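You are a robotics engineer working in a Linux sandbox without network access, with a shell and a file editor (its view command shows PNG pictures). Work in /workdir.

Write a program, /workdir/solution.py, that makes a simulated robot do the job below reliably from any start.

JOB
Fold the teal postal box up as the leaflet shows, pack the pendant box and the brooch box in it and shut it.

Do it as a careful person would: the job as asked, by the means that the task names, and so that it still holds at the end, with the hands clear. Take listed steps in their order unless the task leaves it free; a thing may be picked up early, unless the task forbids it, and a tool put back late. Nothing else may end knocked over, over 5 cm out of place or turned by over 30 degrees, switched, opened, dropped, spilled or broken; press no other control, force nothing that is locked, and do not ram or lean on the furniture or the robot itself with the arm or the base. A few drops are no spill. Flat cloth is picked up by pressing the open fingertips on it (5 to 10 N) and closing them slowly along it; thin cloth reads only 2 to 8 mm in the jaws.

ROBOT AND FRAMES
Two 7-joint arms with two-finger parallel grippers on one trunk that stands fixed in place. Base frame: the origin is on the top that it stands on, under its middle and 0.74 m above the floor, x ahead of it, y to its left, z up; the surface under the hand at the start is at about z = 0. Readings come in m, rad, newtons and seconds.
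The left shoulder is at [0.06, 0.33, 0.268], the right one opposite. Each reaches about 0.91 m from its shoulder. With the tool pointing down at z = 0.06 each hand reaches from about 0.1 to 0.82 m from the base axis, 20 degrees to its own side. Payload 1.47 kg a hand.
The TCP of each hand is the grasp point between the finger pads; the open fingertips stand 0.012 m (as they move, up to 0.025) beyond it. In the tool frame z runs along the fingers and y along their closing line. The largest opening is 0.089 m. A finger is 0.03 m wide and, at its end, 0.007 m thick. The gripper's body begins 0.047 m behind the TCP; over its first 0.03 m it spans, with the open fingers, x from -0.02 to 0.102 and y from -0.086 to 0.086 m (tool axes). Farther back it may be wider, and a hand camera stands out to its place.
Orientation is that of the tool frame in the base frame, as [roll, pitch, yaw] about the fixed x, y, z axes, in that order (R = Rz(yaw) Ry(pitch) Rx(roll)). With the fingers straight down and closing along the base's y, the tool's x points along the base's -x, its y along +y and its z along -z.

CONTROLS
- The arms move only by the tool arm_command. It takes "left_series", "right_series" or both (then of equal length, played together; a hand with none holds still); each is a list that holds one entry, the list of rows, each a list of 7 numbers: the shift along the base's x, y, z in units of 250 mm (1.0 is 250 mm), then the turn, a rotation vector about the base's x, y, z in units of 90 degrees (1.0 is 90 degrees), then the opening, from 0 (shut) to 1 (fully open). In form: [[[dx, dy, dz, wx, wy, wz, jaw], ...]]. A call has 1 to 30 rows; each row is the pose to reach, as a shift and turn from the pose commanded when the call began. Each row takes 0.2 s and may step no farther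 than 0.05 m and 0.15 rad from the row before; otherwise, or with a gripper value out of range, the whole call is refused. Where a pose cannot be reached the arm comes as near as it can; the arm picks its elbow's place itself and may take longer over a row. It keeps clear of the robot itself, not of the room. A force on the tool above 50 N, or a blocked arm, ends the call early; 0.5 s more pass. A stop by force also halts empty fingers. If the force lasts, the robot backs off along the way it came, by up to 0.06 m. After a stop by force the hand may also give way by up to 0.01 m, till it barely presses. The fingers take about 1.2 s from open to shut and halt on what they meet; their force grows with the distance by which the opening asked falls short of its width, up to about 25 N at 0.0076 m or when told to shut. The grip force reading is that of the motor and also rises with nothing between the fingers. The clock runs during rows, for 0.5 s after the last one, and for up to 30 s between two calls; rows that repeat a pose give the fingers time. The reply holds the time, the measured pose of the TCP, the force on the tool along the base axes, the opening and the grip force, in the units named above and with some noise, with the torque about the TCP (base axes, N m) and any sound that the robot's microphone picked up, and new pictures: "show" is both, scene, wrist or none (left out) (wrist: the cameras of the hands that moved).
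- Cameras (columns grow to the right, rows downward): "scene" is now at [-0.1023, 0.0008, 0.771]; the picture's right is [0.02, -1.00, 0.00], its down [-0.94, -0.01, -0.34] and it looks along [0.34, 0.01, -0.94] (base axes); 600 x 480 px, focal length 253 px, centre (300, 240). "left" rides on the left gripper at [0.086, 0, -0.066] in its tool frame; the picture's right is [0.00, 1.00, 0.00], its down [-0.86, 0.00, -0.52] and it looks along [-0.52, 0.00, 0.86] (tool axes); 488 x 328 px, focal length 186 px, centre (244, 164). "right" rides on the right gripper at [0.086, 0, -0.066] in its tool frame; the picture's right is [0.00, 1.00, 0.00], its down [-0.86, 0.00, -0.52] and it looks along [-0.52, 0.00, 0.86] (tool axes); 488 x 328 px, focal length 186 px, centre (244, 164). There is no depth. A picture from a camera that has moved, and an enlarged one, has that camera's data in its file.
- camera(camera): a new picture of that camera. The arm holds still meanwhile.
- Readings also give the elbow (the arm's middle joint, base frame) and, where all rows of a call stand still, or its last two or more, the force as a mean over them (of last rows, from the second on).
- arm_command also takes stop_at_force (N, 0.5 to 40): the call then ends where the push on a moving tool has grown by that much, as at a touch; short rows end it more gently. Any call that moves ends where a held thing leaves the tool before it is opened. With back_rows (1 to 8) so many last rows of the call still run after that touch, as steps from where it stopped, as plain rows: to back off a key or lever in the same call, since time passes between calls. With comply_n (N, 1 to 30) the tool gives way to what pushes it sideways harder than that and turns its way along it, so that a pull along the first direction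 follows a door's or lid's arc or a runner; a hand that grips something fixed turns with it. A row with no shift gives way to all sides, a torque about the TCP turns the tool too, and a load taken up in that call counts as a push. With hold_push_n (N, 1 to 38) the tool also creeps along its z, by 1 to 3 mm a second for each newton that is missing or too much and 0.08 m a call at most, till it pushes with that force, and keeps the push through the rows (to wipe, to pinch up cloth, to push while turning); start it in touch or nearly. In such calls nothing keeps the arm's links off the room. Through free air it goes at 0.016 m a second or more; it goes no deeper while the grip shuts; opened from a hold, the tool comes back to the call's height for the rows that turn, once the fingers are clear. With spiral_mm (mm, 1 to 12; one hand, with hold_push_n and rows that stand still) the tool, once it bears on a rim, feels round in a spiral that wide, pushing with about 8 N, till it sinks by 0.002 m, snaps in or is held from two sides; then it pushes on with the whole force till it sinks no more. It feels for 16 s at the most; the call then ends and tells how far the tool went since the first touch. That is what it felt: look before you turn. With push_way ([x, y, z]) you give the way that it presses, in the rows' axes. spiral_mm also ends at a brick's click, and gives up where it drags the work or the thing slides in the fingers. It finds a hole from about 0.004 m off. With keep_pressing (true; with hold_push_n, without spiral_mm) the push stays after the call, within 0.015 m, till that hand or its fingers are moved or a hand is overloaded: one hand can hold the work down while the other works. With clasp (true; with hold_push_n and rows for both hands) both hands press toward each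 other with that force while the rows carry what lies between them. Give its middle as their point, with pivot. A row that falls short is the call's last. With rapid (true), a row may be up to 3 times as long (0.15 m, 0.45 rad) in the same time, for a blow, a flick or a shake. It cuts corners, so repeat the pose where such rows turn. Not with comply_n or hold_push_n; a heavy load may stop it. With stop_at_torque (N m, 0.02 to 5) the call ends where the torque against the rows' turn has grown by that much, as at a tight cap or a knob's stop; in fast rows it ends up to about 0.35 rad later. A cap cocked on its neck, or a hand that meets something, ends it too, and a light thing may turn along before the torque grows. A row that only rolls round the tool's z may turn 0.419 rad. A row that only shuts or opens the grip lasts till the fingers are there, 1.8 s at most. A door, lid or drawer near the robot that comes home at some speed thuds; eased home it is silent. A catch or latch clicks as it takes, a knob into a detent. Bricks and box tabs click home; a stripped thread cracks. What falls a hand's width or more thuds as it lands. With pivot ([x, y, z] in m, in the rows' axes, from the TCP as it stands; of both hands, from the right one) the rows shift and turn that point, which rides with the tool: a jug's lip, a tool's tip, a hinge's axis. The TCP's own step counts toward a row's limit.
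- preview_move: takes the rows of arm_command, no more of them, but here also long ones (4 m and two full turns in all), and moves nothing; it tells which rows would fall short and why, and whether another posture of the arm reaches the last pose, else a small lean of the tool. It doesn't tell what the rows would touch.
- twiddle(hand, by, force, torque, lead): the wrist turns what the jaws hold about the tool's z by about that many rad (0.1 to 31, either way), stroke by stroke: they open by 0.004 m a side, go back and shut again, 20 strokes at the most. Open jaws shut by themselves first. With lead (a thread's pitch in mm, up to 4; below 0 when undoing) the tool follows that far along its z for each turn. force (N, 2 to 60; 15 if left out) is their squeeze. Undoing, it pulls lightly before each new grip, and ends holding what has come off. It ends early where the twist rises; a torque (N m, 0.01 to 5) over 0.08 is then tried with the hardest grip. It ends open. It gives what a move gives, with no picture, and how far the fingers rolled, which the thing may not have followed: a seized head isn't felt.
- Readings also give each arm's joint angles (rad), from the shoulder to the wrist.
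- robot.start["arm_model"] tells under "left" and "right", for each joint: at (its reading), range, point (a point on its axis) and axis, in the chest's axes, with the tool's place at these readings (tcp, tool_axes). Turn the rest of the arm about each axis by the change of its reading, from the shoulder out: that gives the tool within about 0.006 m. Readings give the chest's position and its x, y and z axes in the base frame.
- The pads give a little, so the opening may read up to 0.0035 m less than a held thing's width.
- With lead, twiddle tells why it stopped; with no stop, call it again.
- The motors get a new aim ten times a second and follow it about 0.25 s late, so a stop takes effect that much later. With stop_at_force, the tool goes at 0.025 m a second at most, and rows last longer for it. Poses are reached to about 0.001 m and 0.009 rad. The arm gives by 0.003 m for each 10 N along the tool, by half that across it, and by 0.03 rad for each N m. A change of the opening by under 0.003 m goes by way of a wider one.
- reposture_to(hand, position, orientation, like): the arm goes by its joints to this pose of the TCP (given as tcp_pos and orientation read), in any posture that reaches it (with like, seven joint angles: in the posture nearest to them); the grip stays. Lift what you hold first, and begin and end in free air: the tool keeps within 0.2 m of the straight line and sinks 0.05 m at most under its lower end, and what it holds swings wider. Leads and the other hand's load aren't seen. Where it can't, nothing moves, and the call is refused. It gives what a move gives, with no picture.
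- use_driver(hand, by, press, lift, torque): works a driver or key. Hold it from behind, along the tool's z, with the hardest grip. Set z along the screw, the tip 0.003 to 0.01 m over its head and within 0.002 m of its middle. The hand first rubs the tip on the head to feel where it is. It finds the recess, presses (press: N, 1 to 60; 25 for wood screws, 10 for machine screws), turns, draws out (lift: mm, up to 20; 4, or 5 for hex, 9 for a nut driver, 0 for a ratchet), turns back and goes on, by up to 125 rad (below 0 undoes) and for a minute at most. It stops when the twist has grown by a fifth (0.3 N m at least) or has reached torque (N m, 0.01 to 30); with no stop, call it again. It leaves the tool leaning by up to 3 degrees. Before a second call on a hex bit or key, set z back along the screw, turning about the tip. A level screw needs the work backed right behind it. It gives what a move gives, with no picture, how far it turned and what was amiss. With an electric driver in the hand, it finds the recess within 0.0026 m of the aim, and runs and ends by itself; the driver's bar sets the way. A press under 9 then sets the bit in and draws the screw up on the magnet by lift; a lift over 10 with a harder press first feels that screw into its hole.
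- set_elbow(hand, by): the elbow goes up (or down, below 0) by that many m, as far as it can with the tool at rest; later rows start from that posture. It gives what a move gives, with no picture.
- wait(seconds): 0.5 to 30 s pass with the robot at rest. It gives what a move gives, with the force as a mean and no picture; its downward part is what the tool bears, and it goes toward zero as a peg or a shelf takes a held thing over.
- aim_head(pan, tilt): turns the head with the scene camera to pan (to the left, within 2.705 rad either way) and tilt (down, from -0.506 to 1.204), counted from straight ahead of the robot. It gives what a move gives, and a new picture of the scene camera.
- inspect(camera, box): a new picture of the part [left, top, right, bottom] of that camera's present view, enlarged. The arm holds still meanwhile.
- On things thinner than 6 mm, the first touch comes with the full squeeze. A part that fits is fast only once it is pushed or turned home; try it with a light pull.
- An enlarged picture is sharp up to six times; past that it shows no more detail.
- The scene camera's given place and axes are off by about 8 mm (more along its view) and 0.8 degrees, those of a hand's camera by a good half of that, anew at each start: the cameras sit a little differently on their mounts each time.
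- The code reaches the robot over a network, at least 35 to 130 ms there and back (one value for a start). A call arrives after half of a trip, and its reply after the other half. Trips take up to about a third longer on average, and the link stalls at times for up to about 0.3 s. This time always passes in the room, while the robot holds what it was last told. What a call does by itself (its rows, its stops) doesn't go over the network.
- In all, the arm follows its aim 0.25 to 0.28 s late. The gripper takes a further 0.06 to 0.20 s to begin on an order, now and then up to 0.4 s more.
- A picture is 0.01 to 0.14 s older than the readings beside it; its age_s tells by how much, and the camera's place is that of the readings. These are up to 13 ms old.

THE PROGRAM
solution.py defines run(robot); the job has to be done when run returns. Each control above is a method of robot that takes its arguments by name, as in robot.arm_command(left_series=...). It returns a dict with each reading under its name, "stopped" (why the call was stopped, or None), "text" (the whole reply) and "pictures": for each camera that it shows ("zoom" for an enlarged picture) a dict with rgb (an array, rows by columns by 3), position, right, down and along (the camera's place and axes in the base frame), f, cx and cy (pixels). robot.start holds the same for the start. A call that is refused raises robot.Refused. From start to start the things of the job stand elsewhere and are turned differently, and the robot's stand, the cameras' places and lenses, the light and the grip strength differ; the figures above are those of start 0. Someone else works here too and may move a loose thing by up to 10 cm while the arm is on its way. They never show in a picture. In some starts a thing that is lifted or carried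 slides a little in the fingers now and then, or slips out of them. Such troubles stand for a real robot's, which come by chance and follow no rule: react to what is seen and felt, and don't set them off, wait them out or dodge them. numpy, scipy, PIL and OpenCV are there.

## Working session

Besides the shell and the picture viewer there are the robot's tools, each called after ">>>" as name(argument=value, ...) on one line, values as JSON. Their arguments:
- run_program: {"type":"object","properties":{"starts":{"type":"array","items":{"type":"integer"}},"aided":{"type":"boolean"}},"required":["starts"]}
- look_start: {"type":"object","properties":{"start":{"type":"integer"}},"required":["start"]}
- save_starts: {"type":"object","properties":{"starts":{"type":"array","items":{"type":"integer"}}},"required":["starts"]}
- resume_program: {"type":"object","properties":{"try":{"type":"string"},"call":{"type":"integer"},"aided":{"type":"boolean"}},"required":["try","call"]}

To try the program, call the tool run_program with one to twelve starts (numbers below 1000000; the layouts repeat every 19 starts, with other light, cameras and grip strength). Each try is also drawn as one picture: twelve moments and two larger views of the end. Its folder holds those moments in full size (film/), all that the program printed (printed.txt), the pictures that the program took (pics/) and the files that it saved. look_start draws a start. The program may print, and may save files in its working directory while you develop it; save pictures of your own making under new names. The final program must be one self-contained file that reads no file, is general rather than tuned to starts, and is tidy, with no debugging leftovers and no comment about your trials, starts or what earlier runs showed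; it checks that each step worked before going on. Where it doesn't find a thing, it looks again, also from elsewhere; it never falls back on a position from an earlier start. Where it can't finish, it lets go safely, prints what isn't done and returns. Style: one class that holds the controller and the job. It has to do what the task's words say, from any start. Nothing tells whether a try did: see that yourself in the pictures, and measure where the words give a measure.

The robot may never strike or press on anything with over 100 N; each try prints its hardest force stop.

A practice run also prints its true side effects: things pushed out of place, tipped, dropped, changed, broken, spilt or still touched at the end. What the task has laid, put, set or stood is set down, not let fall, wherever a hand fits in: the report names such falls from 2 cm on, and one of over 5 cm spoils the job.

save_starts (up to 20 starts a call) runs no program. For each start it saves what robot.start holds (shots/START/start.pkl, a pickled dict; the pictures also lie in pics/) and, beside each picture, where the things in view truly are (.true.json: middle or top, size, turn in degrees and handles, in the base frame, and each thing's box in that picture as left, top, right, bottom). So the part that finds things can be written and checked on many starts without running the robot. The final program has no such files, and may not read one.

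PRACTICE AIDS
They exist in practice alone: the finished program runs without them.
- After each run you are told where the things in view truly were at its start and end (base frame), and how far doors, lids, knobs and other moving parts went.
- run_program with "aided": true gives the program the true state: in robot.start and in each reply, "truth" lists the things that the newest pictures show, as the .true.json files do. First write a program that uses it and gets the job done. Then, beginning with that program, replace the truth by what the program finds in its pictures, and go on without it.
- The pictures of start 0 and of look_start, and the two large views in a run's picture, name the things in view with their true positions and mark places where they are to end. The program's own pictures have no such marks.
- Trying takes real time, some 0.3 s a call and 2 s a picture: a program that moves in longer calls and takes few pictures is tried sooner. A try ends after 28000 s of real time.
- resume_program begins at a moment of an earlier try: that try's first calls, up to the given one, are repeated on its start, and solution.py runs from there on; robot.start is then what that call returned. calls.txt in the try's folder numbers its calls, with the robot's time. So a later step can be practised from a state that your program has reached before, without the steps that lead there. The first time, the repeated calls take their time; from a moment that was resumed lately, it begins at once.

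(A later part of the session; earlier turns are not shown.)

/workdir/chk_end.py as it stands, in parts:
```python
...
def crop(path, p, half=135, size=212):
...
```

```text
truly, parts that move: teal postal box left lid wing turns from 90 (shut) to 0 (open) degrees: 0 at the start, 0 to 169.4 on the way, 93.5 at the end; teal postal box lid flap turns from 90 (shut) to 0 (open) degrees: 0 at the start, 0 to 104.3 on the way, 85.9 at the end; teal postal box left front ear turns from 90 (shut) to 0 (open) degrees: -0 at the start, -6 to 163 on the way, 89.6 at the end; teal postal box lid turns from 90 (shut) to 0 (open) degrees: -0 at the start, -1.3 to 93.9 on the way, 93.9 at the end; teal postal box left side turns from 90 (shut) to 0 (open) degrees: 0 at the start, 0 to 137.3 on the way, 89.9 at the end; teal postal box left back ear turns from 90 (shut) to 0 (open) degrees: 0 at the start, -6 to 169.3 on the way, 89.5 at the end; teal postal box back wall turns from 90 (shut) to 0 (open) degrees: -0 at the start, -0.2 to 90.6 on the way, 88.3 at the end; teal postal box right lid wing turns from 90 (shut) to 0 (open) degrees: 0 at the start, 0 to 168.1 on the way, 91.9 at the end
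fold the left side with the left hand
fold the left side with the left hand
fold the right side with the right hand
fold the left front ear with the left hand
fold the left back ear with the left hand
fold the right front ear with the left hand
fold the right back ear with the right hand
fold the left side with the left hand
fold the right side with the left hand
curl the front wall with the left hand
lock the front wall with the left hand
fold the back wall with the left hand
fold the left wing with the left hand
fold the right wing with the right hand
fold the flap with the right hand
set the body down with the left hand
pack the pendant box with the left hand
pack the brooch box with the left hand
shut the lid with the left hand
The postal box is folded, packed and shut.

start 612: the program ran to its end; ended at 1166 s after 659 calls; force stops 0; side effects: none; picture: runs/100_start612/film.png
truly, at the start (base frame, m): teal postal box middle [0.184, -0.001, 0.002], turned 81.0 degrees; pendant box middle [0.2, -0.292, 0.009], turned 168.0 degrees; teal postal box inside top [0.182, -0.001, 0.003], turned 81.0 degrees; brooch box middle [0.102, 0.219, 0.009], turned 59.0 degrees; teal postal box right front ear middle [0.29, 0.092, 0.002], turned to -0.0 degrees (shut 90.0, open 0.0); teal postal box left front ear middle [0.254, -0.123, 0.002], turned to -0.0 degrees (shut 90.0, open 0.0); teal postal box inner wall middle [0.32, -0.023, 0.002], turned to -0.0 degrees (shut 90.0, open 0.0); teal postal box wall top middle [0.295, -0.019, 0.002], turned to -0.0 degrees (shut 90.0, open 0.0); teal postal box front wall middle [0.27, -0.015, 0.002], turned to -0.0 degrees (shut 90.0, open 0.0); teal postal box right side middle [0.202, 0.107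, 0.002], turned to 0.0 degrees (shut 90.0, open 0.0); teal postal box left side middle [0.166, -0.109, 0.002], turned to 0.0 degrees (shut 90.0, open 0.0); teal postal box right back ear middle [0.117, 0.121, 0.002], turned to 0.0 degrees (shut 90.0, open 0.0); teal postal box left back ear middle [0.081, -0.094, 0.002], turned to 0.0 degrees (shut 90.0, open 0.0); teal postal box back wall middle [0.098, 0.013, 0.002], turned to -0.0 degrees (shut 90.0, open 0.0)
truly, at the end (base frame, m): teal postal box middle [0.258, 0.189, 0.002], turned 172.0 degrees; teal postal box inside top [0.258, 0.188, 0.003], turned 172.0 degrees; teal postal box wall top middle [0.267, 0.25, 0.047], turned to 82.6 degrees (shut 90.0, open 0.0); teal postal box lid middle [0.257, 0.182, 0.045], turned to 94.0 degrees (shut 90.0, open 0.0); teal postal box inner wall middle [0.266, 0.246, 0.025], turned to 96.5 degrees (shut 90.0, open 0.0); teal postal box front wall middle [0.267, 0.253, 0.024], turned to 89.4 degrees (shut 90.0, open 0.0); teal postal box lid flap middle [0.266, 0.242, 0.026], turned to 85.6 degrees (shut 90.0, open 0.0); teal postal box left side middle [0.344, 0.177, 0.024], turned to 89.7 degrees (shut 90.0, open 0.0); teal postal box right side middle [0.172, 0.202, 0.024], turned to 89.4 degrees (shut 90.0, open 0.0); teal postal box back wall middle [0.249, 0.125, 0.024], turned to 87.3 degrees (shut 90.0, open 0.0)
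truly, parts that move: teal postal box right front ear turns from 90 (shut) to 0 (open) degrees: -0 at the start, -6.5 to 161.2 on the way, 89.6 at the end; teal postal box left front ear turns from 90 (shut) to 0 (open) degrees: -0 at the start, -5.5 to 161.4 on the way, 89.6 at the end; teal postal box inner wall turns from 90 (shut) to 0 (open) degrees: -0 at the start, -0 to 109.3 on the way, 96.5 at the end; teal postal box wall top turns from 90 (shut) to 0 (open) degrees: -0 at the start, -0 to 98.6 on the way, 82.6 at the end; teal postal box front wall turns from 90 (shut) to 0 (open) degrees: -0 at the start, -0 to 90.7 on the way, 89.4 at the end; teal postal box right side turns from 90 (shut) to 0 (open) degrees: 0 at the start, 0 to 137.6 on the way, 89.4 at the end; teal postal box left side turns from 90 (shut) to 0 (open) degrees: 0 at the start, 0 to 137.1 on the way, 89.7 at the end; teal postal box right back ear turns from 90 (shut) to 0 (open) degrees: 0 at the start, -6.5 to 169.3 on the way, 89.4 at the end
  setback: the fingers closed to 0 mm, not to 50 mm
fold the right side with the left hand
fold the left side with the left hand
fold the left front ear with the left hand
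fold the right front ear with the right hand
fold the right back ear with the left hand
fold the left back ear with the right hand
fold the left side with the left hand
curl the front wall with the left hand
lock the front wall with the left hand
fold the back wall with the left hand
fold the left wing with the right hand
fold the right wing with the left hand
fold the flap with the right hand
set the body down with the right hand
pack the pendant box with the left hand
pack the brooch box with the left hand
shut the lid with the right hand
The postal box is folded, packed and shut.
```

```bash
cd /workdir && md5sum solution.py old/final_100.py && cat chk_end.py && cat chk_leaf.py && ls runs | tail -30
```

```text
6fea1f46d762b3a329e17321a33de6e2  solution.py
6fea1f46d762b3a329e17321a33de6e2  old/final_100.py
"""Per try: the open box before the shut (best of three cameras), and the shut box, enlarged."""
import sys, glob, json, re, os
import numpy as np, cv2
from PIL import Image, ImageDraw
runs = sorted(glob.glob(f'runs/{sys.argv[1]}_start*'))
ends = dict(a.split('=') for a in sys.argv[2:])
def crop(path, p, half=135, size=212):
    m = json.load(open(path[:-4]+'.json'))
    ax = np.array([m[k] for k in ('right','down','along')])
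    d = ax @ (np.array(p)-m['position'])
    im = Image.open(path).convert('RGB')
    if d[2] < 0.03: return im.resize((size,size))
    c = np.array([m['cx'],m['cy']]) + m['f']*d[:2]/d[2]
    h = half/1000*m['f']/d[2]
    return im.transform((size,size), Image.EXTENT, (c[0]-h,c[1]-h,c[0]+h,c[1]+h), Image.BICUBIC)
out = Image.new('RGB',(212*6,212*((len(runs)+1)//2)))
for i,r in enumerate(runs):
    s = r.split('start')[1]
    p = [*map(float,ends[s].split(',')),0.02]
    pics = sorted(glob.glob(r+'/pics/*.png'), key=lambda q:int(os.path.basename(q).split('_')[0]))
    # the picture with the most purple + cream before the shut
    best=None
    for q in pics[-12:-3]:
        t = crop(q,p); a=np.asarray(t).astype(float)+5
        purple=((a[...,0]>1.15*a[...,1])&(a[...,2]>1.2*a[...,1])).sum()
        if 'scene' in q: purple*=2
        if best is None or purple>best[0]: best=(purple,t)
    tiles=[best[1], crop(pics[-3],p)]
    teal=[]
    for q in pics[-2:]:
        t=crop(q,p); a=np.asarray(t).astype(float)+5
        teal.append(((a[...,1]>1.3*a[...,0]).sum(),t))
    tiles.append(max(teal,key=lambda x:x[0])[1])
    for j,t in enumerate(tiles):
        out.paste(t,(212*(3*(i%2)+j),212*(i//2)))
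    ImageDraw.Draw(out).text((212*3*(i%2)+3,212*(i//2)+3),s,fill=(255,255,0))
out.save('pics/ends.png')
"""The leaflet in the first and the last straight-ahead scene picture: median shift of its features."""
import sys, glob, json, os
import numpy as np, cv2
for r in sorted(glob.glob(f'runs/{sys.argv[1]}_start*')):
    pics = sorted(glob.glob(r+'/pics/*scene.png'), key=lambda q:int(os.path.basename(q).split('_')[0]))
    last = json.load(open(pics[-1][:-4]+'.json'))
    first = next(q for q in pics if np.abs(np.array(json.load(open(q[:-4]+'.json'))['right'])-last['right']).max()<0.004)
    a,b = (cv2.imread(q) for q in (first,pics[-1]))
    ga,gb = (cv2.cvtColor(x,cv2.COLOR_BGR2GRAY) for x in (a,b))
    mask=np.zeros_like(ga); mask[355:470,170:460]=255; mask[:,270:335]=0
    p=cv2.goodFeaturesToTrack(ga,80,0.05,5,mask=mask)
    q,ok,_=cv2.calcOpticalFlowPyrLK(ga,gb,p,None)
    d=(q-p)[ok.ravel()>0,0]
    print(r, os.path.basename(first), len(d), 'median shift px', np.median(d,0).round(2), '80% within', np.percentile(np.linalg.norm(d,axis=1),80).round(2))
090_start534
090_start535
090_start536
090_start537
096_start514
097_start106
097_start109
097_start514
097_start516
097_start535
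097_start570002
097_start79
097_start80
097_start93
097_start96
097_start97
098_start570002
099_start570002
100_start600
100_start601
100_start602
100_start603
100_start605
100_start606
100_start607
100_start608
100_start609
100_start610
100_start611
100_start612
```

```bash
cd /workdir && export OMP_NUM_THREADS=1 && python chk_end.py 100 600=0.263,0.224 601=0.291,-0.028 602=0.300,0.061 603=0.258,0.229 605=0.265,0.213 606=0.317,0.116 607=0.321,0.108 608=0.295,0.062 609=0.278,0.202 610=0.323,-0.210 611=0.345,0.163 612=0.258,0.189 && python chk_leaf.py 100
```

```text
runs/100_start600 001_scene.png 59 median shift px [-0.02 -0.01] 80% within 0.22
runs/100_start601 001_scene.png 76 median shift px [-0.04 -0.1 ] 80% within 0.28
runs/100_start602 001_scene.png 80 median shift px [-0.06 -0.04] 80% within 0.46
runs/100_start603 001_scene.png 4 median shift px [-0.08 -0.08] 80% within 0.19
runs/100_start605 001_scene.png 17 median shift px [  4.62 -29.15] 80% within 205.25
runs/100_start606 001_scene.png 47 median shift px [ 0.01 -0.01] 80% within 0.21
runs/100_start607 001_scene.png 60 median shift px [-0.03 -0.01] 80% within 0.25
runs/100_start608 001_scene.png 80 median shift px [-0.07  0.03] 80% within 1.57
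runs/100_start609 001_scene.png 61 median shift px [-0.01  0.01] 80% within 0.13
runs/100_start610 001_scene.png 80 median shift px [ 0.   -0.02] 80% within 0.39
runs/100_start611 001_scene.png 7 median shift px [-0.23 -0.59] 80% within 39.15
runs/100_start612 001_scene.png 68 median shift px [-0.05 -0.03] 80% within 0.29
```

View /workdir/pics/ends.png

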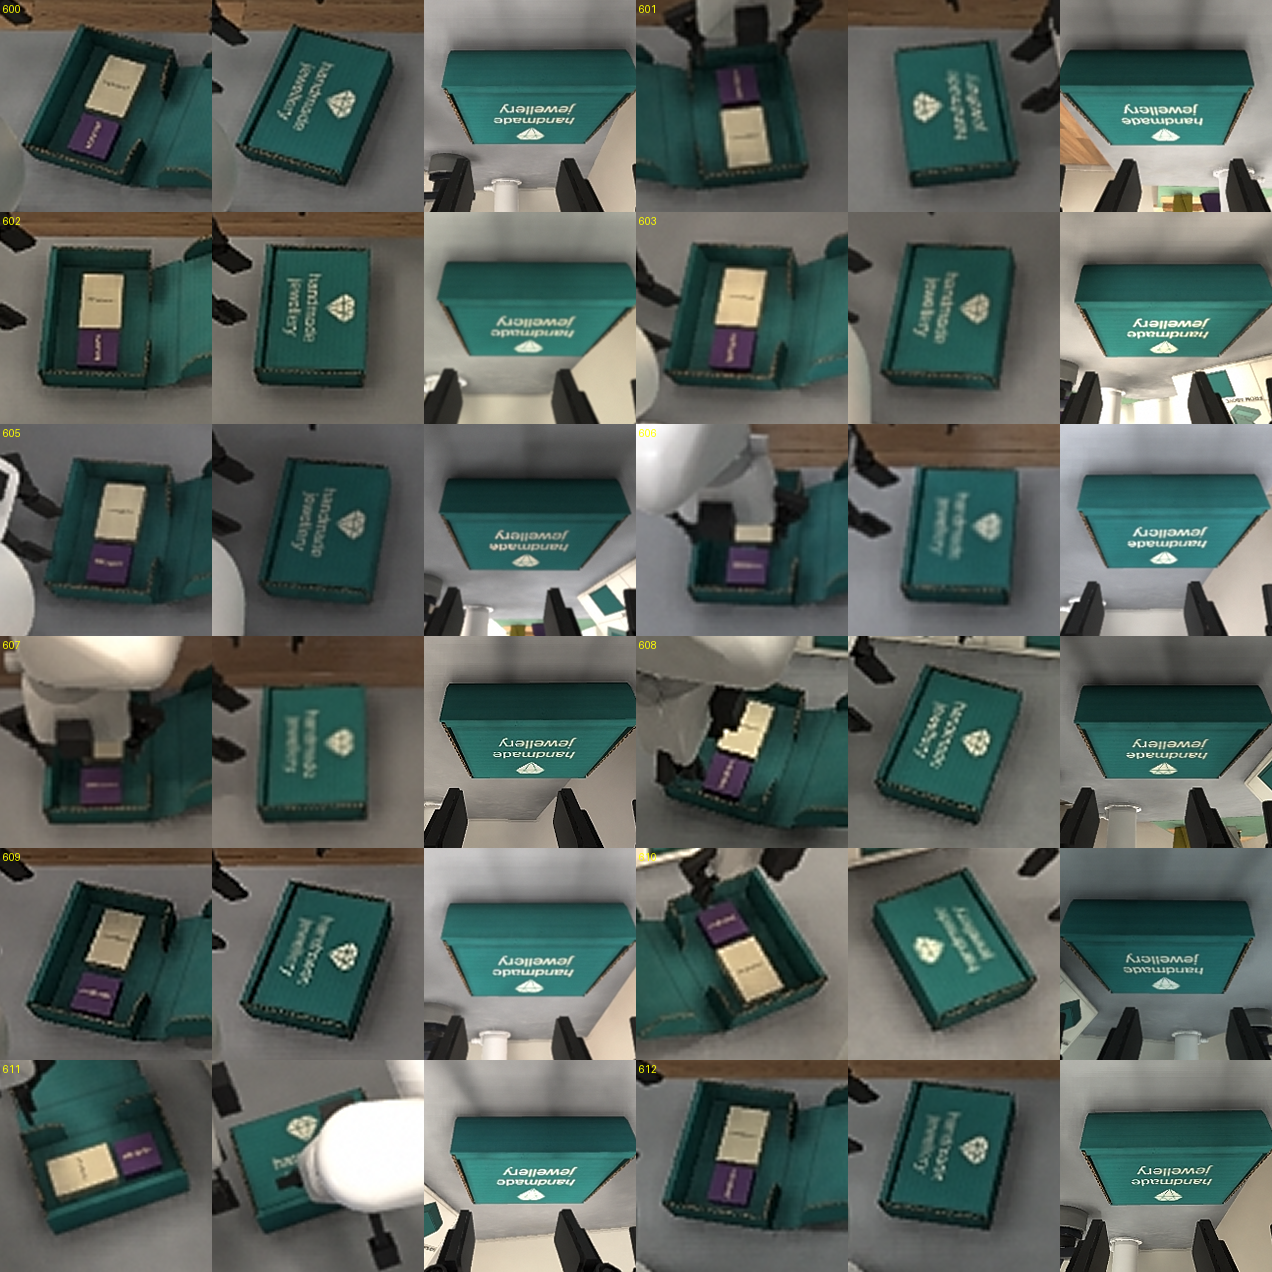

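```bash
cd /workdir && ls runs/100_start606 runs/100_start606/pics runs/100_start606/film; cat runs/100_start606/printed.txt; grep -n -i "stop" runs/100_start606/calls.txt | cut -c1-220 | tail -30; wc -l runs/100_start606/calls.txt; wc -l solution.py src/*.py
```

```text
runs/100_start606:
calls.txt
film
film.png
pics
printed.txt
solution.py

runs/100_start606/film:
00_0s.png
01_93s.png
02_279s.png
03_433s.png
04_530s.png
05_665s.png
06_806s.png
07_875s.png
08_944s.png
09_1018s.png
10_1092s.png
11_1174s.png

runs/100_start606/pics:
000_left.json
000_left.png
000_right.json
000_right.png
000_scene.json
000_scene.png
001_scene.json
001_scene.png
008_scene.json
008_scene.png
013_left.json
013_left.png
022_left.json
022_left.png
026_left.json
026_left.png
036_right.json
036_right.png
041_right.json
041_right.png
048_right.json
048_right.png
053_scene.json
053_scene.png
054_scene.json
054_scene.png
062_right.json
062_right.png
077_right.json
077_right.png
085_left.json
085_left.png
100_left.json
100_left.png
101_scene.json
101_scene.png
106_left.json
106_left.png
119_left.json
119_left.png
125_scene.json
125_scene.png
126_left.json
126_left.png
127_right.json
127_right.png
137_scene.json
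137_scene.png
138_left.json
138_left.png
139_right.json
139_right.png
155_scene.json
155_scene.png
156_left.json
156_left.png
157_right.json
157_right.png
160_scene.json
160_scene.png
161_left.json
161_left.png
162_right.json
162_right.png
173_scene.json
173_scene.png
174_left.json
174_left.png
175_right.json
175_right.png
189_scene.json
189_scene.png
190_left.json
190_left.png
191_right.json
191_right.png
194_scene.json
194_scene.png
195_left.json
195_left.png
196_right.json
196_right.png
203_scene.json
203_scene.png
204_left.json
204_left.png
205_right.json
205_right.png
211_scene.json
211_scene.png
212_left.json
212_left.png
213_right.json
213_right.png
217_scene.json
217_scene.png
218_left.json
218_left.png
219_right.json
219_right.png
226_scene.json
226_scene.png
227_left.json
227_left.png
228_right.json
228_right.png
234_scene.json
234_scene.png
235_left.json
235_left.png
236_right.json
236_right.png
240_scene.json
240_scene.png
241_left.json
241_left.png
242_right.json
242_right.png
250_scene.json
250_scene.png
251_left.json
251_left.png
252_right.json
252_right.png
258_scene.json
258_scene.png
259_left.json
259_left.png
260_right.json
260_right.png
261_scene.json
261_scene.png
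264_scene.json
264_scene.png
265_left.json
265_left.png
266_right.json
266_right.png
273_scene.json
273_scene.png
274_left.json
274_left.png
275_right.json
275_right.png
281_scene.json
281_scene.png
282_left.json
282_left.png
283_right.json
283_right.png
291_scene.json
291_scene.png
292_left.json
292_left.png
293_right.json
293_right.png
299_scene.json
299_scene.png
300_left.json
300_left.png
301_right.json
301_right.png
304_scene.json
304_scene.png
305_left.json
305_left.png
306_right.json
306_right.png
313_scene.json
313_scene.png
314_left.json
314_left.png
315_right.json
315_right.png
318_scene.json
318_scene.png
319_left.json
319_left.png
320_right.json
320_right.png
327_scene.json
327_scene.png
328_left.json
328_left.png
329_right.json
329_right.png
334_scene.json
334_scene.png
335_left.json
335_left.png
336_right.json
336_right.png
346_scene.json
346_scene.png
347_left.json
347_left.png
348_right.json
348_right.png
366_scene.json
366_scene.png
367_left.json
367_left.png
368_right.json
368_right.png
372_scene.json
372_scene.png
373_left.json
373_left.png
374_right.json
374_right.png
384_scene.json
384_scene.png
385_left.json
385_left.png
386_right.json
386_right.png
400_scene.json
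400_scene.png
401_left.json
401_left.png
402_right.json
402_right.png
407_scene.json
407_scene.png
408_left.json
408_left.png
409_right.json
409_right.png
418_scene.json
418_scene.png
419_left.json
419_left.png
420_right.json
420_right.png
432_scene.json
432_scene.png
433_left.json
433_left.png
434_right.json
434_right.png
440_scene.json
440_scene.png
441_left.json
441_left.png
442_right.json
442_right.png
452_scene.json
452_scene.png
453_left.json
453_left.png
454_right.json
454_right.png
466_scene.json
466_scene.png
467_left.json
467_left.png
468_right.json
468_right.png
471_scene.json
471_scene.png
472_left.json
472_left.png
473_right.json
473_right.png
483_scene.json
483_scene.png
484_left.json
484_left.png
485_right.json
485_right.png
498_scene.json
498_scene.png
499_left.json
499_left.png
500_right.json
500_right.png
501_scene.json
501_scene.png
508_scene.json
508_scene.png
509_left.json
509_left.png
510_right.json
510_right.png
517_scene.json
517_scene.png
518_left.json
518_left.png
519_right.json
519_right.png
527_scene.json
527_scene.png
528_left.json
528_left.png
529_right.json
529_right.png
539_scene.json
539_scene.png
540_left.json
540_left.png
541_right.json
541_right.png
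554_scene.json
554_scene.png
555_left.json
555_left.png
556_right.json
556_right.png
560_scene.json
560_scene.png
561_left.json
561_left.png
562_right.json
562_right.png
570_scene.json
570_scene.png
571_left.json
571_left.png
572_right.json
572_right.png
578_scene.json
578_scene.png
579_left.json
579_left.png
580_right.json
580_right.png
590_left.json
590_left.png
596_scene.json
596_scene.png
597_left.json
597_left.png
598_right.json
598_right.png
604_left.json
604_left.png
606_scene.json
606_scene.png
607_left.json
607_left.png
608_right.json
608_right.png
612_scene.json
612_scene.png
613_left.json
613_left.png
614_right.json
614_right.png
620_left.json
620_left.png
629_left.json
629_left.png
631_scene.json
631_scene.png
632_left.json
632_left.png
633_right.json
633_right.png
637_scene.json
637_scene.png
638_left.json
638_left.png
639_right.json
639_right.png
644_left.json
644_left.png
650_scene.json
650_scene.png
651_left.json
651_left.png
652_right.json
652_right.png
658_left.json
658_left.png
660_scene.json
660_scene.png
661_left.json
661_left.png
662_right.json
662_right.png
666_scene.json
666_scene.png
667_left.json
667_left.png
668_right.json
668_right.png
677_scene.json
677_scene.png
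678_left.json
678_left.png
679_right.json
679_right.png
691_scene.json
691_scene.png
692_left.json
692_left.png
693_right.json
693_right.png
fold the left side with the right hand
fold the right side with the left hand
fold the left front ear with the right hand
fold the left back ear with the right hand
fold the right front ear with the left hand
fold the right back ear with the left hand
fold the left side with the left hand
fold the right side with the left hand
curl the front wall with the left hand
lock the front wall with the left hand
fold the back wall with the left hand
fold the left wing with the right hand
fold the right wing with the left hand
fold the flap with the right hand
set the body down with the right hand
pack the pendant box with the left hand
pack the brooch box with the left hand
  setback: the left hand was stopped: stopped in row 25 (left hand): the force on the tool passed its limit at 50 N (the readings are from after the stop); the commanded pose is now the measured one
pack the brooch box with the left hand
shut the lid with the right hand
The postal box is folded, packed and shut.
667 runs/100_start606/calls.txt
  2132 solution.py
   260 src/a_head.py
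    40 src/b_class.py
   172 src/c_arms.py
    61 src/d_shape.py
   350 src/e_vision.py
   191 src/f_motion.py
   136 src/g_plan.py
   451 src/h_tasks.py
   471 src/i_job.py
   106 src/z_dev.py
  4370 total
```

```bash
cd /workdir && sed -n 1,520p solution.py
```

```text
"""Fold the teal postal box, pack the pendant box and the brooch box in it and shut it.

Lengths are in mm and angles in degrees; only joint angles are in rad. The box frame has its
origin under the middle of the box's floor, with u to the right, v toward the lid and z up. A
pose on the table is (x, y, yaw). A way point gives the middle between the fingertips, the
tool's axes and the opening.
"""
import itertools
import re
from collections import Counter, namedtuple
from contextlib import suppress
from functools import partial
from operator import attrgetter

import cv2
import numpy as np
from scipy import ndimage, sparse
from scipy.sparse.csgraph import dijkstra
from scipy.spatial import cKDTree
from scipy.spatial.transform import Rotation

HANDS = ('left', 'right')
OTHER = {'left': 'right', 'right': 'left'}
SIDE = {'left': -1, 'right': 1}
OPEN = 89.0
UP = np.array([0.0, 0.0, 1.0])

TABLE = (1200, 800)
LEAFLET = (420, 193, 265, 134)  # width, depth, height, run of the sloping sheet
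DRAWINGS = [(-101, 50, 70), (101, 50, 70),  # on the sheet: across, up and half the width
            *itertools.product((-148, -49, 49, 148), (143, 230), [50])]
ITEMS = {'pendant box': (52, 78, 18), 'brooch box': (50, 50, 18)}
CARD = 3.0
MAST_SLANT = -0.275
MIDDLE = (260, 0)  # of the space that both hands reach
SHYNESS = 10  # the robot refuses to swing an arm closer than this to the other
SLOTS = -20  # a hand that presses on the floor ahead of this v may catch in the tabs' slots
BOX = 'postal box'
STYLES = ((0, 0), (0.7, 0), (-0.7, 0))

# Grips on a small box, the best first: the lean, whether lengthwise, and how far off its middle
GRIPS = ((0, 0, 0), (0, 1, 0), (25, 0, 0), (25, 1, 5), (25, 0, 18), (40, 0, 10), (40, 1, 5))
BEARINGS = np.arange(0, 360, 45)

# The creases that the inner wall's tabs hold fast
LOCKED = {'front wall': 89.5, 'wall top': 83, 'inner wall': 96.5,
          **{f'{name} {part}': 89.5 for name in SIDE for part in ('side', 'front ear')}}

Way = namedtuple('Way', 'tip axes opening')
Panel = namedtuple('Panel', 'parent hinge outward outline')
Solid = namedtuple('Solid', 'planes cut edges rim points')
View = namedtuple('View', 'camera position axes f centre shape colours hidden')
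Option = namedtuple('Option', 'hold path act')
Task = namedtuple('Task', 'name options shapes done')
Fit = namedtuple('Fit', 'quality pose shape')
Errand = namedtuple('Errand', 'score hand posture balls grip width poses')
Plan = namedtuple('Plan', 'option hand postures balls')
QUALITY = attrgetter('quality')


def cos(angle):
    return np.cos(np.radians(angle))


def sin(angle):
    return np.sin(np.radians(angle))


def ray(angle):
    return np.stack([cos(angle), sin(angle)], -1)


def turn(vector):
    """The rotation matrix of a rotation vector in degrees."""
    return Rotation.from_rotvec(np.radians(vector)).as_matrix()


def turn_between(first, second):
    """The rotation vector, in degrees, that takes the first axes to the second."""
    return np.degrees(Rotation.from_matrix(second @ np.swapaxes(first, -1, -2)).as_rotvec())


def spin(yaw):
    return turn(np.multiply.outer(yaw, UP))


def wrap(angle, period=360):
    return (angle + period / 2) % period - period / 2


def tool(camera, toward=0, lean=0):
    """Tool axes: fingers down, the hand camera at a bearing, the top leaning toward another."""
    return turn(lean * np.r_[ray(toward + 90), 0]) @ spin(camera) @ np.diag([1.0, -1.0, -1.0])


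def way(point, axes, opening, corner=(0, 0)):
    """The way point that puts a corner (tool x, y) of the fingertips' plane on a point."""
    return Way(np.asarray(point, float) - axes[:, :2] @ corner, axes, opening)


def touching(point, normal, axes, opening):
    """The way point at which the fingertips touch a face at a point."""
    corners = np.array([(x, y * (opening / 2 + 6.5)) for x in (-15, 15) for y in (-1, 1)])
    heights = corners @ (normal @ axes[:, :2])
    weights = np.exp((heights.min() - heights) / 0.3)
    return way(point, axes, opening, weights @ corners / weights.sum())


def raised(point, height):
    return point._replace(tip=point.tip * [1, 1, 0] + height * UP)


def shifted(point, shift):
    return point._replace(tip=point.tip + shift)


def lifted(point, height):
    return shifted(point, np.multiply.outer(height, UP))


def place(points, pose):
    """Points of a thing in the base frame, for one pose or an array of them."""
    pose = np.asarray(pose, float)
    return points @ np.swapaxes(spin(pose[..., 2]), -1, -2) + (pose * [1, 1, 0])[..., None, :]


def local(points, pose):
    return (points - [pose[0], pose[1], 0]) @ spin(pose[2])


def placed(point, pose):
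    return Way(place(point.tip[None], pose)[..., 0, :], spin(pose[..., 2]) @ point.axes,
               point.opening)


def between(first, second, share):
    return Way(first.tip + share * (second.tip - first.tip),
               turn(share * turn_between(first.axes, second.axes)) @ first.axes,
               first.opening + share * (second.opening - first.opening))


def spaced(path, step, swing):
    """A path with way points put in, so that none is over a step or a swing from the last."""
    points = [path[0]]
    for first, second in zip(path, path[1:]):
        count = int(max(np.linalg.norm(second.tip - first.tip) / step,
                        np.linalg.norm(turn_between(first.axes, second.axes)) / swing) - 1e-6) + 1
        points += [between(first, second, (i + 1) / count) for i in range(count)]
    return points


def pose_change(first, second):
    return np.concatenate([(second - first)[..., :2], wrap(second - first)[..., 2:]], -1)


def pose_distance(first, second):
    return np.linalg.norm(pose_change(first, second) * [1, 1, 3], axis=-1)


def finger_reach(opening):
    """How far the fingertips stand beyond the TCP; they swing on 55 mm links."""
    return np.sqrt(55 ** 2 - (opening / 2 - 9.035) ** 2) - 30.04


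def block_distance(points, middle, half):
    beyond = np.abs(points - middle) - half
    return np.linalg.norm(np.maximum(beyond, 0), axis=-1) + np.minimum(beyond.max(-1), 0)


def gap(first, second):
    """The least gap between two sets of balls (x, y, z, radius)."""
    first, second = np.float32(first), np.swapaxes(np.float32(second), -1, -2)
    one, two = first[..., :3], second[..., :3, :]
    squares = (one ** 2).sum(-1, keepdims=True) - 2 * one @ two + (two ** 2).sum(-2, keepdims=True)
    return ((np.sqrt(np.abs(squares)) - second[..., 3:, :]).min(-1) - first[..., 3]).min(-1)


def thinned(points, cell):
    """One of the points from each cell of a grid, the outermost."""
    points = points[np.argsort(-np.linalg.norm(points, axis=1))]
    return points[np.sort(np.unique(points // cell, axis=0, return_index=True)[1])]


def batches(count, size=500):
    """Slices of a long array, each short enough to be worked on in little memory."""
    return [slice(first, first + size) for first in range(0, count, size)]


def as_balls(points):
    return np.concatenate([points, np.zeros_like(points[..., :1])], -1)


def blank():
    """The panels of the flat blank, each with the crease that joins it to its parent."""
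    def mirrored(half):
        return half + [(-u, v) for u, v in half[::-1]]

    panels = {
        'floor': Panel(None, (0, 64), 270, mirrored([(86.5, -64), (86.5, 64)])),
        'front wall': Panel('floor', (0, -64), 270, mirrored([(87.5, -64), (87.5, -109.2)])),
        'wall top': Panel('front wall', (0, -109.2), 270,
                          mirrored([(86, -109.2), (86, -115.7)])),
        'inner wall': Panel('wall top', (0, -115.7), 270,
                            mirrored([(83.5, -115.7), (81, -158.5)])),
        'back wall': Panel('floor', (0, 64), 90, mirrored([(86, 64), (86, 109.3)])),
        'lid': Panel('back wall', (0, 109.3), 90, mirrored([(82, 109.3), (82, 227)])),
        'flap': Panel('lid', (0, 227), 90, mirrored([(76, 227), (65.5, 264)]))}
    for name, s in SIDE.items():
        side, outward = f'{name} side', 90 - 90 * s
        panels[side] = Panel('floor', (86.5 * s, 0), outward, [
            (u * s, v) for u, v in [(86.5, -61), (131, -61), (131, 61), (86.5, 61)]])
        for ear, t, tip in (('front', -1, 119), ('back', 1, 113)):
            panels[f'{name} {ear} ear'] = Panel(side, (109 * s, 61 * t), 180 - 90 * t, [
                (u * s, v * t) for u, v in
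                [(89.5, 61), (129.5, 61), (129.5, tip - 20), (120.5, tip), (89.5, tip)]])
        panels[f'{name} wing'] = Panel('lid', (82 * s, 181), outward, [
            (u * s, v) for u, v in
            [(82, 115), (94, 120), (104, 130), (118.5, 156), (118.5, 206), (82, 220)]])
    return panels


def solid(outline, height, creases=()):
    """A convex prism: its planes, which of them show cut card, and samples of its shape."""
    corners = np.array(outline, float)
    planes, cut, edges, rim = [(0, 0, 1, height), (0, 0, -1, 0)], [False, False], [], []
    for first, second in zip(corners, np.roll(corners, -1, 0)):
        length = np.linalg.norm(second - first)
        along = (second - first) / length
        normal = np.array([along[1], -along[0]])
        normal *= np.sign(normal @ (first - corners.mean(0)))
        planes.append((*normal, 0, normal @ first))
        cut.append(bool(creases) and not any(
            np.abs((np.array([first, second]) - hinge) @ ray(outward)).max() < 0.1
            for hinge, outward in creases))
        count = int(length / 4) + 1
        edges += [(*(first + along * length * (i + 0.5) / count), z, *along, 0)
                  for i in range(count) for z in (0, height)]
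        rim += [(*point, height)
                for point in np.linspace(first, second, int(length / 40) + 1, endpoint=False)]
    low, high = corners.min(0), corners.max(0)
    grid = np.array(list(itertools.product(
        *(np.linspace(a + 1, b - 1, int((b - a) / 18) + 2) for a, b in zip(low, high)), [height])))
    planes = np.array(planes, float)
    inside = (grid @ planes[:, :3].T <= planes[:, 3]).all(1)
    return Solid(planes, np.array(cut), np.array(edges), np.array(rim), grid[inside])


PANELS = blank()
SOLIDS = {name: solid(panel.outline, CARD, [(other.hinge, other.outward)
                                            for other in PANELS.values()
                                            if other is panel or other.parent == name])
          for name, panel in PANELS.items()}
SOLIDS.update({name: solid([(a / 2, b / 2), (-a / 2, b / 2), (-a / 2, -b / 2), (a / 2, -b / 2)], c)
               for name, (a, b, c) in ITEMS.items()})


class Setback(Exception):
    """A step didn't go as planned."""


class BoxFolder:
    """The controller of both arms, and the job."""

    def __init__(self, robot):
        self.robot = robot
        self.reading = robot.start
        self.arms = {hand: self.read_arm(hand) for hand in HANDS}
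        self.aim = {hand: self.measured(hand) for hand in HANDS}
        self.mounts = {camera: np.zeros(6) for camera in ('scene', *HANDS)}
        self.greys = {}
        self.table = np.array([100.0, 0.0, 90.0])
        self.edge_heights = np.zeros(4)
        self.leaflet = None
        self.poses = dict.fromkeys([BOX, *ITEMS])
        self.folds = dict.fromkeys([*PANELS, 'reared'], 0.0)
        self.barred = {hand: [] for hand in HANDS}
        self.bad_places = []
        self.tries = Counter()
        self.clicks = 0
        self.stops = {hand: self.free_postures(hand) for hand in HANDS}

    @property
    def pose(self):
        return self.poses[BOX]

    def joints(self, hand):
        return np.array([self.reading[f'{hand}_joint angles']])

    def measured(self, hand):
        axes = Rotation.from_euler('xyz', self.reading[f'{hand}_orientation']).as_matrix()
        opening = np.clip(self.reading[f'{hand}_gripper_width'] * 1000, 0, OPEN)
        tcp = np.array(self.reading[f'{hand}_tcp_pos']) * 1000
        return Way(tcp + axes[:, 2] * finger_reach(opening), axes, opening)

    def tip(self, hand):
        return local(self.measured(hand).tip, self.pose)

    def force(self, hand):
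        return self.reading[f'{hand}_force'] @ spin(self.pose[2])

    # Arms and clearances

    def read_arm(self, hand):
        model, chest = self.robot.start['arm_model'][hand], self.robot.start['chest position']
        points = (np.array(model['point']) + chest) * 1000
        axes = np.array(model['axis'])
        axes /= np.linalg.norm(axes, axis=1, keepdims=True)
        twists = np.zeros((7, 4, 4))
        twists[:, :3, :3] = np.cross(np.eye(3), axes[:, None])
        twists[:, :3, 3] = np.cross(points, axes)
        end = np.eye(4)
        end[:3, :3] = Rotation.from_matrix(np.transpose(model['tool_axes'])).as_matrix()
        end[:3, 3] = (np.array(model['tcp']) + chest) * 1000
        return {'points': points, 'axes': axes, 'twists': twists, 'end': end,
                'at': np.array(model['at']), 'range': np.array(model['range'])}

    def links(self, hand, joints):
        """Points and directions of the joints' axes, the TCP and the tool's axes."""
        arm, frame, points, axes = self.arms[hand], np.eye(4), [], []
        for i, twist in enumerate(arm['twists']):
            angle = (joints[:, i] - arm['at'][i])[:, None, None]
            frame = frame @ (np.eye(4) + np.sin(angle) * twist
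                             + (1 - np.cos(angle)) * (twist @ twist))
            points.append(frame[:, :3, :3] @ arm['points'][i] + frame[:, :3, 3])
            axes.append(frame[:, :3, :3] @ arm['axes'][i])
        frame = frame @ arm['end']
        return np.stack(points, 1), np.stack(axes, 1), frame[:, :3, 3], frame[:, :3, :3]

    @staticmethod
    def jacobian(points, axes, tcp):
        """How fast each joint shifts (in m) and turns (in rad) the tool."""
        return np.concatenate([np.cross(axes, tcp[:, None] - points) / 1000, axes], 2)

    def follow(self, hand, joints, point, rounds=3, free=np.ones(7)):
        """Joint angles at a way point, by least joint motion, as the robot itself moves."""
        tcp = point.tip - point.axes[..., 2] * finger_reach(point.opening)
        for done in range(rounds + 1):
            points, axes, at, now = self.links(hand, joints)
            miss = np.c_[(tcp - at) / 1000, np.radians(turn_between(now, point.axes))]
            if done == rounds or np.abs(miss).max() < 3e-4:
                break
            rates = self.jacobian(points, axes, at) * free[:, None]
            square = np.swapaxes(rates, 1, 2) @ rates + 1e-5 * np.eye(6)
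            step = (rates @ np.linalg.solve(square, miss[..., None]))[..., 0]
            joints = joints + step * np.minimum(1, 0.4 / np.abs(step).max(1, keepdims=True))
        return joints, np.abs(miss).max(1) < 4e-3

    def posture(self, hand, point, style=(0, 0)):
        """Joint angles at a way point; style is the elbow's swivel and the forearm's roll."""
        tip, axes = np.reshape(point.tip, (-1, 3)), np.reshape(point.axes, (-1, 3, 3))
        out = tip - 270 * axes[:, :, 2] - self.arms[hand]['points'][0]
        bearing = np.arctan2(out[:, 1], out[:, 0])
        far = np.hypot(out[:, 0], out[:, 1])
        joints = np.zeros((len(tip), 7))
        joints[:, 0] = SIDE[hand] * bearing - style[0]
        joints[:, 1] = np.interp(far, (200, 700), (-0.4, 0.8))
        joints[:, 2], joints[:, 4] = style
        joints[:, 3] = np.interp(far, (200, 700), (2.9, 1.4))
        joints[:, 5] = np.interp(far, (200, 700), (0.6, 1.0))
        camera = np.arctan2(axes[:, 1, 0], axes[:, 0, 0])
        joints[:, 6] = SIDE[hand] * (bearing - camera) + style[1]
        joints, found = self.follow(hand, joints, Way(tip, axes, point.opening), 12,
                                    np.arange(7) != 2)
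        joints[:, ::2] = wrap(joints[:, ::2], 2 * np.pi)
        return joints, found

    def joint_room(self, hand, joints):
        """What is left, in rad, before a joint limit or a stretched, singular or barred posture."""
        low, high = self.arms[hand]['range'].T
        room = np.minimum(joints - low, high - joints)
        room[:, 3] = 2 * np.minimum(room[:, 3], joints[:, 3] - 0.82)
        rates = self.jacobian(*self.links(hand, joints)[:3])
        weakest = np.sqrt(np.abs(np.linalg.eigvalsh(np.swapaxes(rates, 1, 2) @ rates)[:, 0]))
        return np.min([room.min(1), 5 * (weakest - 0.015),
                       *(np.abs(joints - barred).max(1) - 0.15 for barred in self.barred[hand])], 0)

    @staticmethod
    def hand_balls(point):
        """Balls that fill the gripper; the first four are the fingers."""
        half, back = point.opening / 2, finger_reach(point.opening)
        balls = [(0, s * (half + 4), -z, 15) for z in (12, 34) for s in (-1, 1)]
        balls += [(0, s * (half + 24), -54, 18) for s in (-1, 1)]
        balls += [(0, s * (half / 2 + 32), -back - 55, 20) for s in (-1, 1)]
        balls += [(x, y, z - back, r) for x, y, z, r in (
            (1, -24, -73, 28), (1, 24, -73, 28), (1, -22, -102, 30), (1, 22, -102, 30),
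            (0, 0, -132, 42), (0, 0, -172, 42), (0, 0, -212, 43), (0, 0, -254, 44),
            (-42, 0, -93, 21), (-42, 0, -110, 21), (88, 0, -83, 27), (54, 0, -108, 20))]
        balls = np.array(balls, float)
        middles = balls[:, :3] @ np.swapaxes(point.axes, -1, -2) + point.tip[..., None, :]
        return np.concatenate([middles, balls[:, 3:] + 0 * middles[..., :1]], -1)

    @staticmethod
    def arm_balls(hand, points, axes):
        """Seventeen balls that fill the arm; the first five are its foot and shoulder."""
        shoulder, upper, elbow, wrist = (points[:, i] for i in (1, 2, 3, 4))
        hump, along = -SIDE[hand] * axes, SIDE[hand] * axes[:, 4]
        balls = [(shoulder - UP * z, r) for z, r in ((245, 62), (170, 52), (90, 54), (0, 58))]
        balls += [(shoulder - 85 * hump[:, 1], 56),
                  (0.7 * shoulder + 0.3 * upper - 75 * hump[:, 1], 58),
                  (0.5 * shoulder + 0.5 * upper - 25 * hump[:, 1], 58),
                  (0.2 * shoulder + 0.8 * upper, 52), (elbow, 56), (elbow + 75 * hump[:, 3], 60),
                  (wrist - 270 * along + 35 * hump[:, 3], 58)]
        balls += [(wrist - d * along, 46) for d in (210, 160, 110)]
        balls += [(wrist - 60 * along + 35 * hump[:, 5], 44), (wrist + 55 * hump[:, 5], 42),
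                  (wrist, 42)]
        return np.stack([np.c_[middle, np.full(len(points), r)] for middle, r in balls], 1)

    def balls(self, hand, joints, opening):
        """Balls that fill an arm and its gripper, for each set of joint angles."""
        points, axes, tcp, now = self.links(hand, joints)
        point = Way(tcp + now[..., 2] * finger_reach(opening), now, opening)
        return np.concatenate([self.arm_balls(hand, points, axes), self.hand_balls(point)], 1)

    def balls_now(self, hand):
        return self.balls(hand, self.joints(hand), self.measured(hand).opening)[0]

    def leaflet_distance(self, points):
        width, depth, height, run = LEAFLET
        a, b, z = np.moveaxis(local(points, self.leaflet), -1, 0)
        front = (z * run - b * height) / np.hypot(run, height)
        beyond = np.stack([np.abs(a) - width / 2, np.max([front, b - depth, z - height], 0)])
        return np.linalg.norm(np.maximum(beyond, 0), axis=0) + np.minimum(beyond.max(0), 0)

    def beyond_edges(self, points):
        """How far points lie beyond the table's four edges."""
        a, b, _ = np.moveaxis(local(points, self.table), -1, 0)
        return np.stack([a, b, -a, -b], -1) - np.tile(TABLE, 2) / 2

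    def room(self, balls, ignore=()):
        """The gap between balls and the walls, the leaflet, the mast and the small boxes."""
        points = balls[..., :3]
        x, y, z = np.moveaxis(points, -1, 0)
        over_edges = np.maximum(-self.beyond_edges(points), z[..., None] - self.edge_heights)
        mast = np.min([np.hypot(x - MAST_SLANT * np.maximum(z - 120, 0), y) - 22,
                       np.maximum(np.hypot(x, y) - 52, z - 100),
                       block_distance(points, (-20, 0, 105), (92, 26, 17))], 0)
        flat = z + balls[..., 3] < CARD + 1  # flat card slides under the mast's foot
        distances = [over_edges.min(-1) - 8, np.where(flat, np.inf, mast)]
        if self.leaflet is not None:
            distances.append(self.leaflet_distance(points) - 6)
        distances += [block_distance(local(points, self.poses[item]), 0, np.divide(size, (2, 2, 1)))
                      for item, size in ITEMS.items()
                      if item not in ignore and self.poses[item] is not None]
        return (np.min(distances, 0) - balls[..., 3]).min(-1)

    def foot(self, hand):
        return np.array([(*self.arms[hand]['points'][0, :2], z, r)
                         for z, r in ((5, 68), (60, 54), (120, 52), (180, 54), (268, 58))])

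    def clearance(self, hand, balls, ignore=()):
        """The gap between an arm and all that stands still, but for the postal box."""
        wrist_down, fingers, palm = balls[..., 14:, :], balls[..., 17:21, :], balls[..., 21:, :]
        foot = self.foot(OTHER[hand])
        return np.min([self.room(balls[..., 4:, :], ignore),
                       gap(wrist_down, balls[..., :7, :]) - 12,
                       gap(balls[..., 7:, :], foot) - 8, gap(fingers, foot) - 36,
                       gap(palm, foot) - 22, (palm[..., 2] - palm[..., 3]).min(-1) + 15], 0)

    def box_gap(self, balls, above=0):
        """The gap between a wrist or gripper and those parts of the postal box above a height."""
        points, balls = self.surface(BOX, self.pose), balls[..., 14:, :]
        parts = cKDTree(points[points[:, 2] > above])
        return (parts.query(balls[..., :3], distance_upper_bound=100)[0] - balls[..., 3]).min(-1)

    def box_room(self, points, poses, ignore=()):
        """The gap between points of a box and all else, the table's rim included."""
        balls = as_balls(place(points, poses))
        lying = np.where(points[:, 2] < 8, -self.beyond_edges(balls[..., :3]).max(-1), np.inf)
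        feet = np.r_[self.foot('left'), self.foot('right')]
        return np.min([self.room(balls, [*ignore, *self.contents()]), gap(balls, feet),
                       lying.min(-1)], 0)

    # The shapes of the things

    def frames(self, thing, pose, folds=None):
        """The axes and origin, in the base frame, of each rigid part of a thing."""
        whole = spin(pose[2]), np.array([pose[0], pose[1], 0.0])
        if thing != BOX:
            on_floor = self.pose is not None and (abs(local(whole[1], self.pose)) < 64).all()
            return {thing: (whole[0], whole[1] + on_floor * CARD * UP)}
        folds = {**self.folds, **(folds or {})}
        folds['floor'] = folds['back wall'] * folds['reared']
        frames = {}
        for name, panel in PANELS.items():
            axes, origin = frames.get(panel.parent, whole)
            bent = axes @ turn(folds[name] * np.r_[ray(panel.outward - 90), 0])
            frames[name] = bent, origin + (axes - bent) @ [*panel.hinge, CARD / 2]
        return frames

    def surface(self, thing, pose=(0, 0, 0), folds=None):
        return np.concatenate([SOLIDS[name].points @ axes.T + origin
                               for name, (axes, origin) in self.frames(thing, pose, folds).items()])

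    def rim(self, thing, folds=None):
        """Points along the edges of a thing's parts, in its own frame, corners included."""
        return np.concatenate([SOLIDS[name].rim @ axes.T + origin for name, (axes, origin)
                               in self.frames(thing, np.zeros(3), folds).items()])

    @staticmethod
    def is_locked(shape):
        return shape['front wall'] > 80 and shape['wall top'] + shape['inner wall'] > 165

    def contents(self):
        """The small boxes that lie in the postal box, clear of where its wings and flap go."""
        return [item for item in ITEMS
                if self.poses[item] is not None and self.folds['inner wall'] > 60
                and (np.abs(local(self.surface(item, self.poses[item]), self.pose)[:, :2])
                     < (76, 48)).all()]

    def note(self, thing, pose):
        """Note a thing's new pose; what is packed goes along with the postal box."""
        for item in self.contents() if thing == BOX else ():
            x, y, yaw = self.poses[item]
            self.poses[item] = (place(local(np.array([(x, y, 0)]), self.pose), pose)[0]
                                + (yaw + pose[2] - self.pose[2]) * UP)
        self.poses[thing] = pose

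    @staticmethod
    def shows_face(frames, eye, rays):
        """Which rays first meet a coloured face, rather than a cut edge or nothing."""
```

```bash
cd /workdir && awk '$1+0>=575 && $1+0<=640' runs/100_start606/calls.txt | cut -c1-200 | head -80; python - <<'E'
from PIL import Image, ImageDraw
names=['612_scene','620_left','629_left','631_scene','632_left','637_scene','644_left','650_scene','658_left','660_scene','666_scene','667_left']
out=Image.new('RGB',(420*4,300*3))
for i,n in enumerate(names):
    im=Image.open(f'runs/100_start606/pics/{n}.png').convert('RGB')
    if 'scene' in n: im=im.crop((100,100,450,350))
    im=im.resize((420,300)); ImageDraw.Draw(im).text((4,4),n,fill=(255,255,0)); out.paste(im,(420*(i%4),300*(i//4)))
out.save('pics/c606.png')
E
```

```text
575 1017.9 s arm_command
576 1017.9 s camera
577 1018.1 s camera
578 1018.3 s camera
579 1021.8 s reposture_to
580 1024.2 s reposture_to
581 1025.0 s reposture_to
582 1025.1 s camera
583 1025.3 s camera
584 1025.4 s camera
585 1028.2 s reposture_to
586 1029.7 s reposture_to
587 1031.2 s reposture_to
588 1032.0 s reposture_to
589 1033.0 s arm_command
590 1033.1 s camera
591 1034.0 s arm_command
592 1038.5 s arm_command
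593 1040.4 s arm_command
594 1045.9 s arm_command
595 1047.0 s wait
596 1048.8 s arm_command
597 1051.2 s arm_command
598 1052.7 s arm_command
599 1052.8 s camera
600 1054.1 s arm_command
601 1054.2 s camera
602 1054.4 s camera
603 1054.6 s camera
604 1057.2 s reposture_to
605 1058.7 s reposture_to
606 1059.5 s reposture_to
607 1059.5 s camera
608 1059.8 s camera
609 1059.9 s camera
610 1063.7 s reposture_to
611 1066.1 s reposture_to
612 1066.9 s reposture_to
613 1067.9 s arm_command
614 1068.0 s camera
615 1068.8 s arm_command
616 1073.4 s arm_command
617 1075.3 s arm_command
618 1080.1 s arm_command
619 1081.5 s arm_command
620 1081.6 s camera
621 1081.8 s camera
622 1081.9 s camera
623 1085.2 s arm_command
624 1087.0 s arm_command
625 1088.0 s arm_command
626 1090.0 s arm_command
627 1091.0 s arm_command
628 1091.0 s camera
629 1092.3 s arm_command
630 1092.3 s camera
631 1092.5 s camera
632 1092.7 s camera
633 1095.4 s reposture_to
634 1097.4 s reposture_to
635 1099.4 s reposture_to
636 1099.5 s camera
637 1099.7 s camera
638 1099.8 s camera
639 1102.1 s arm_command
640 1105.8 s arm_command
```

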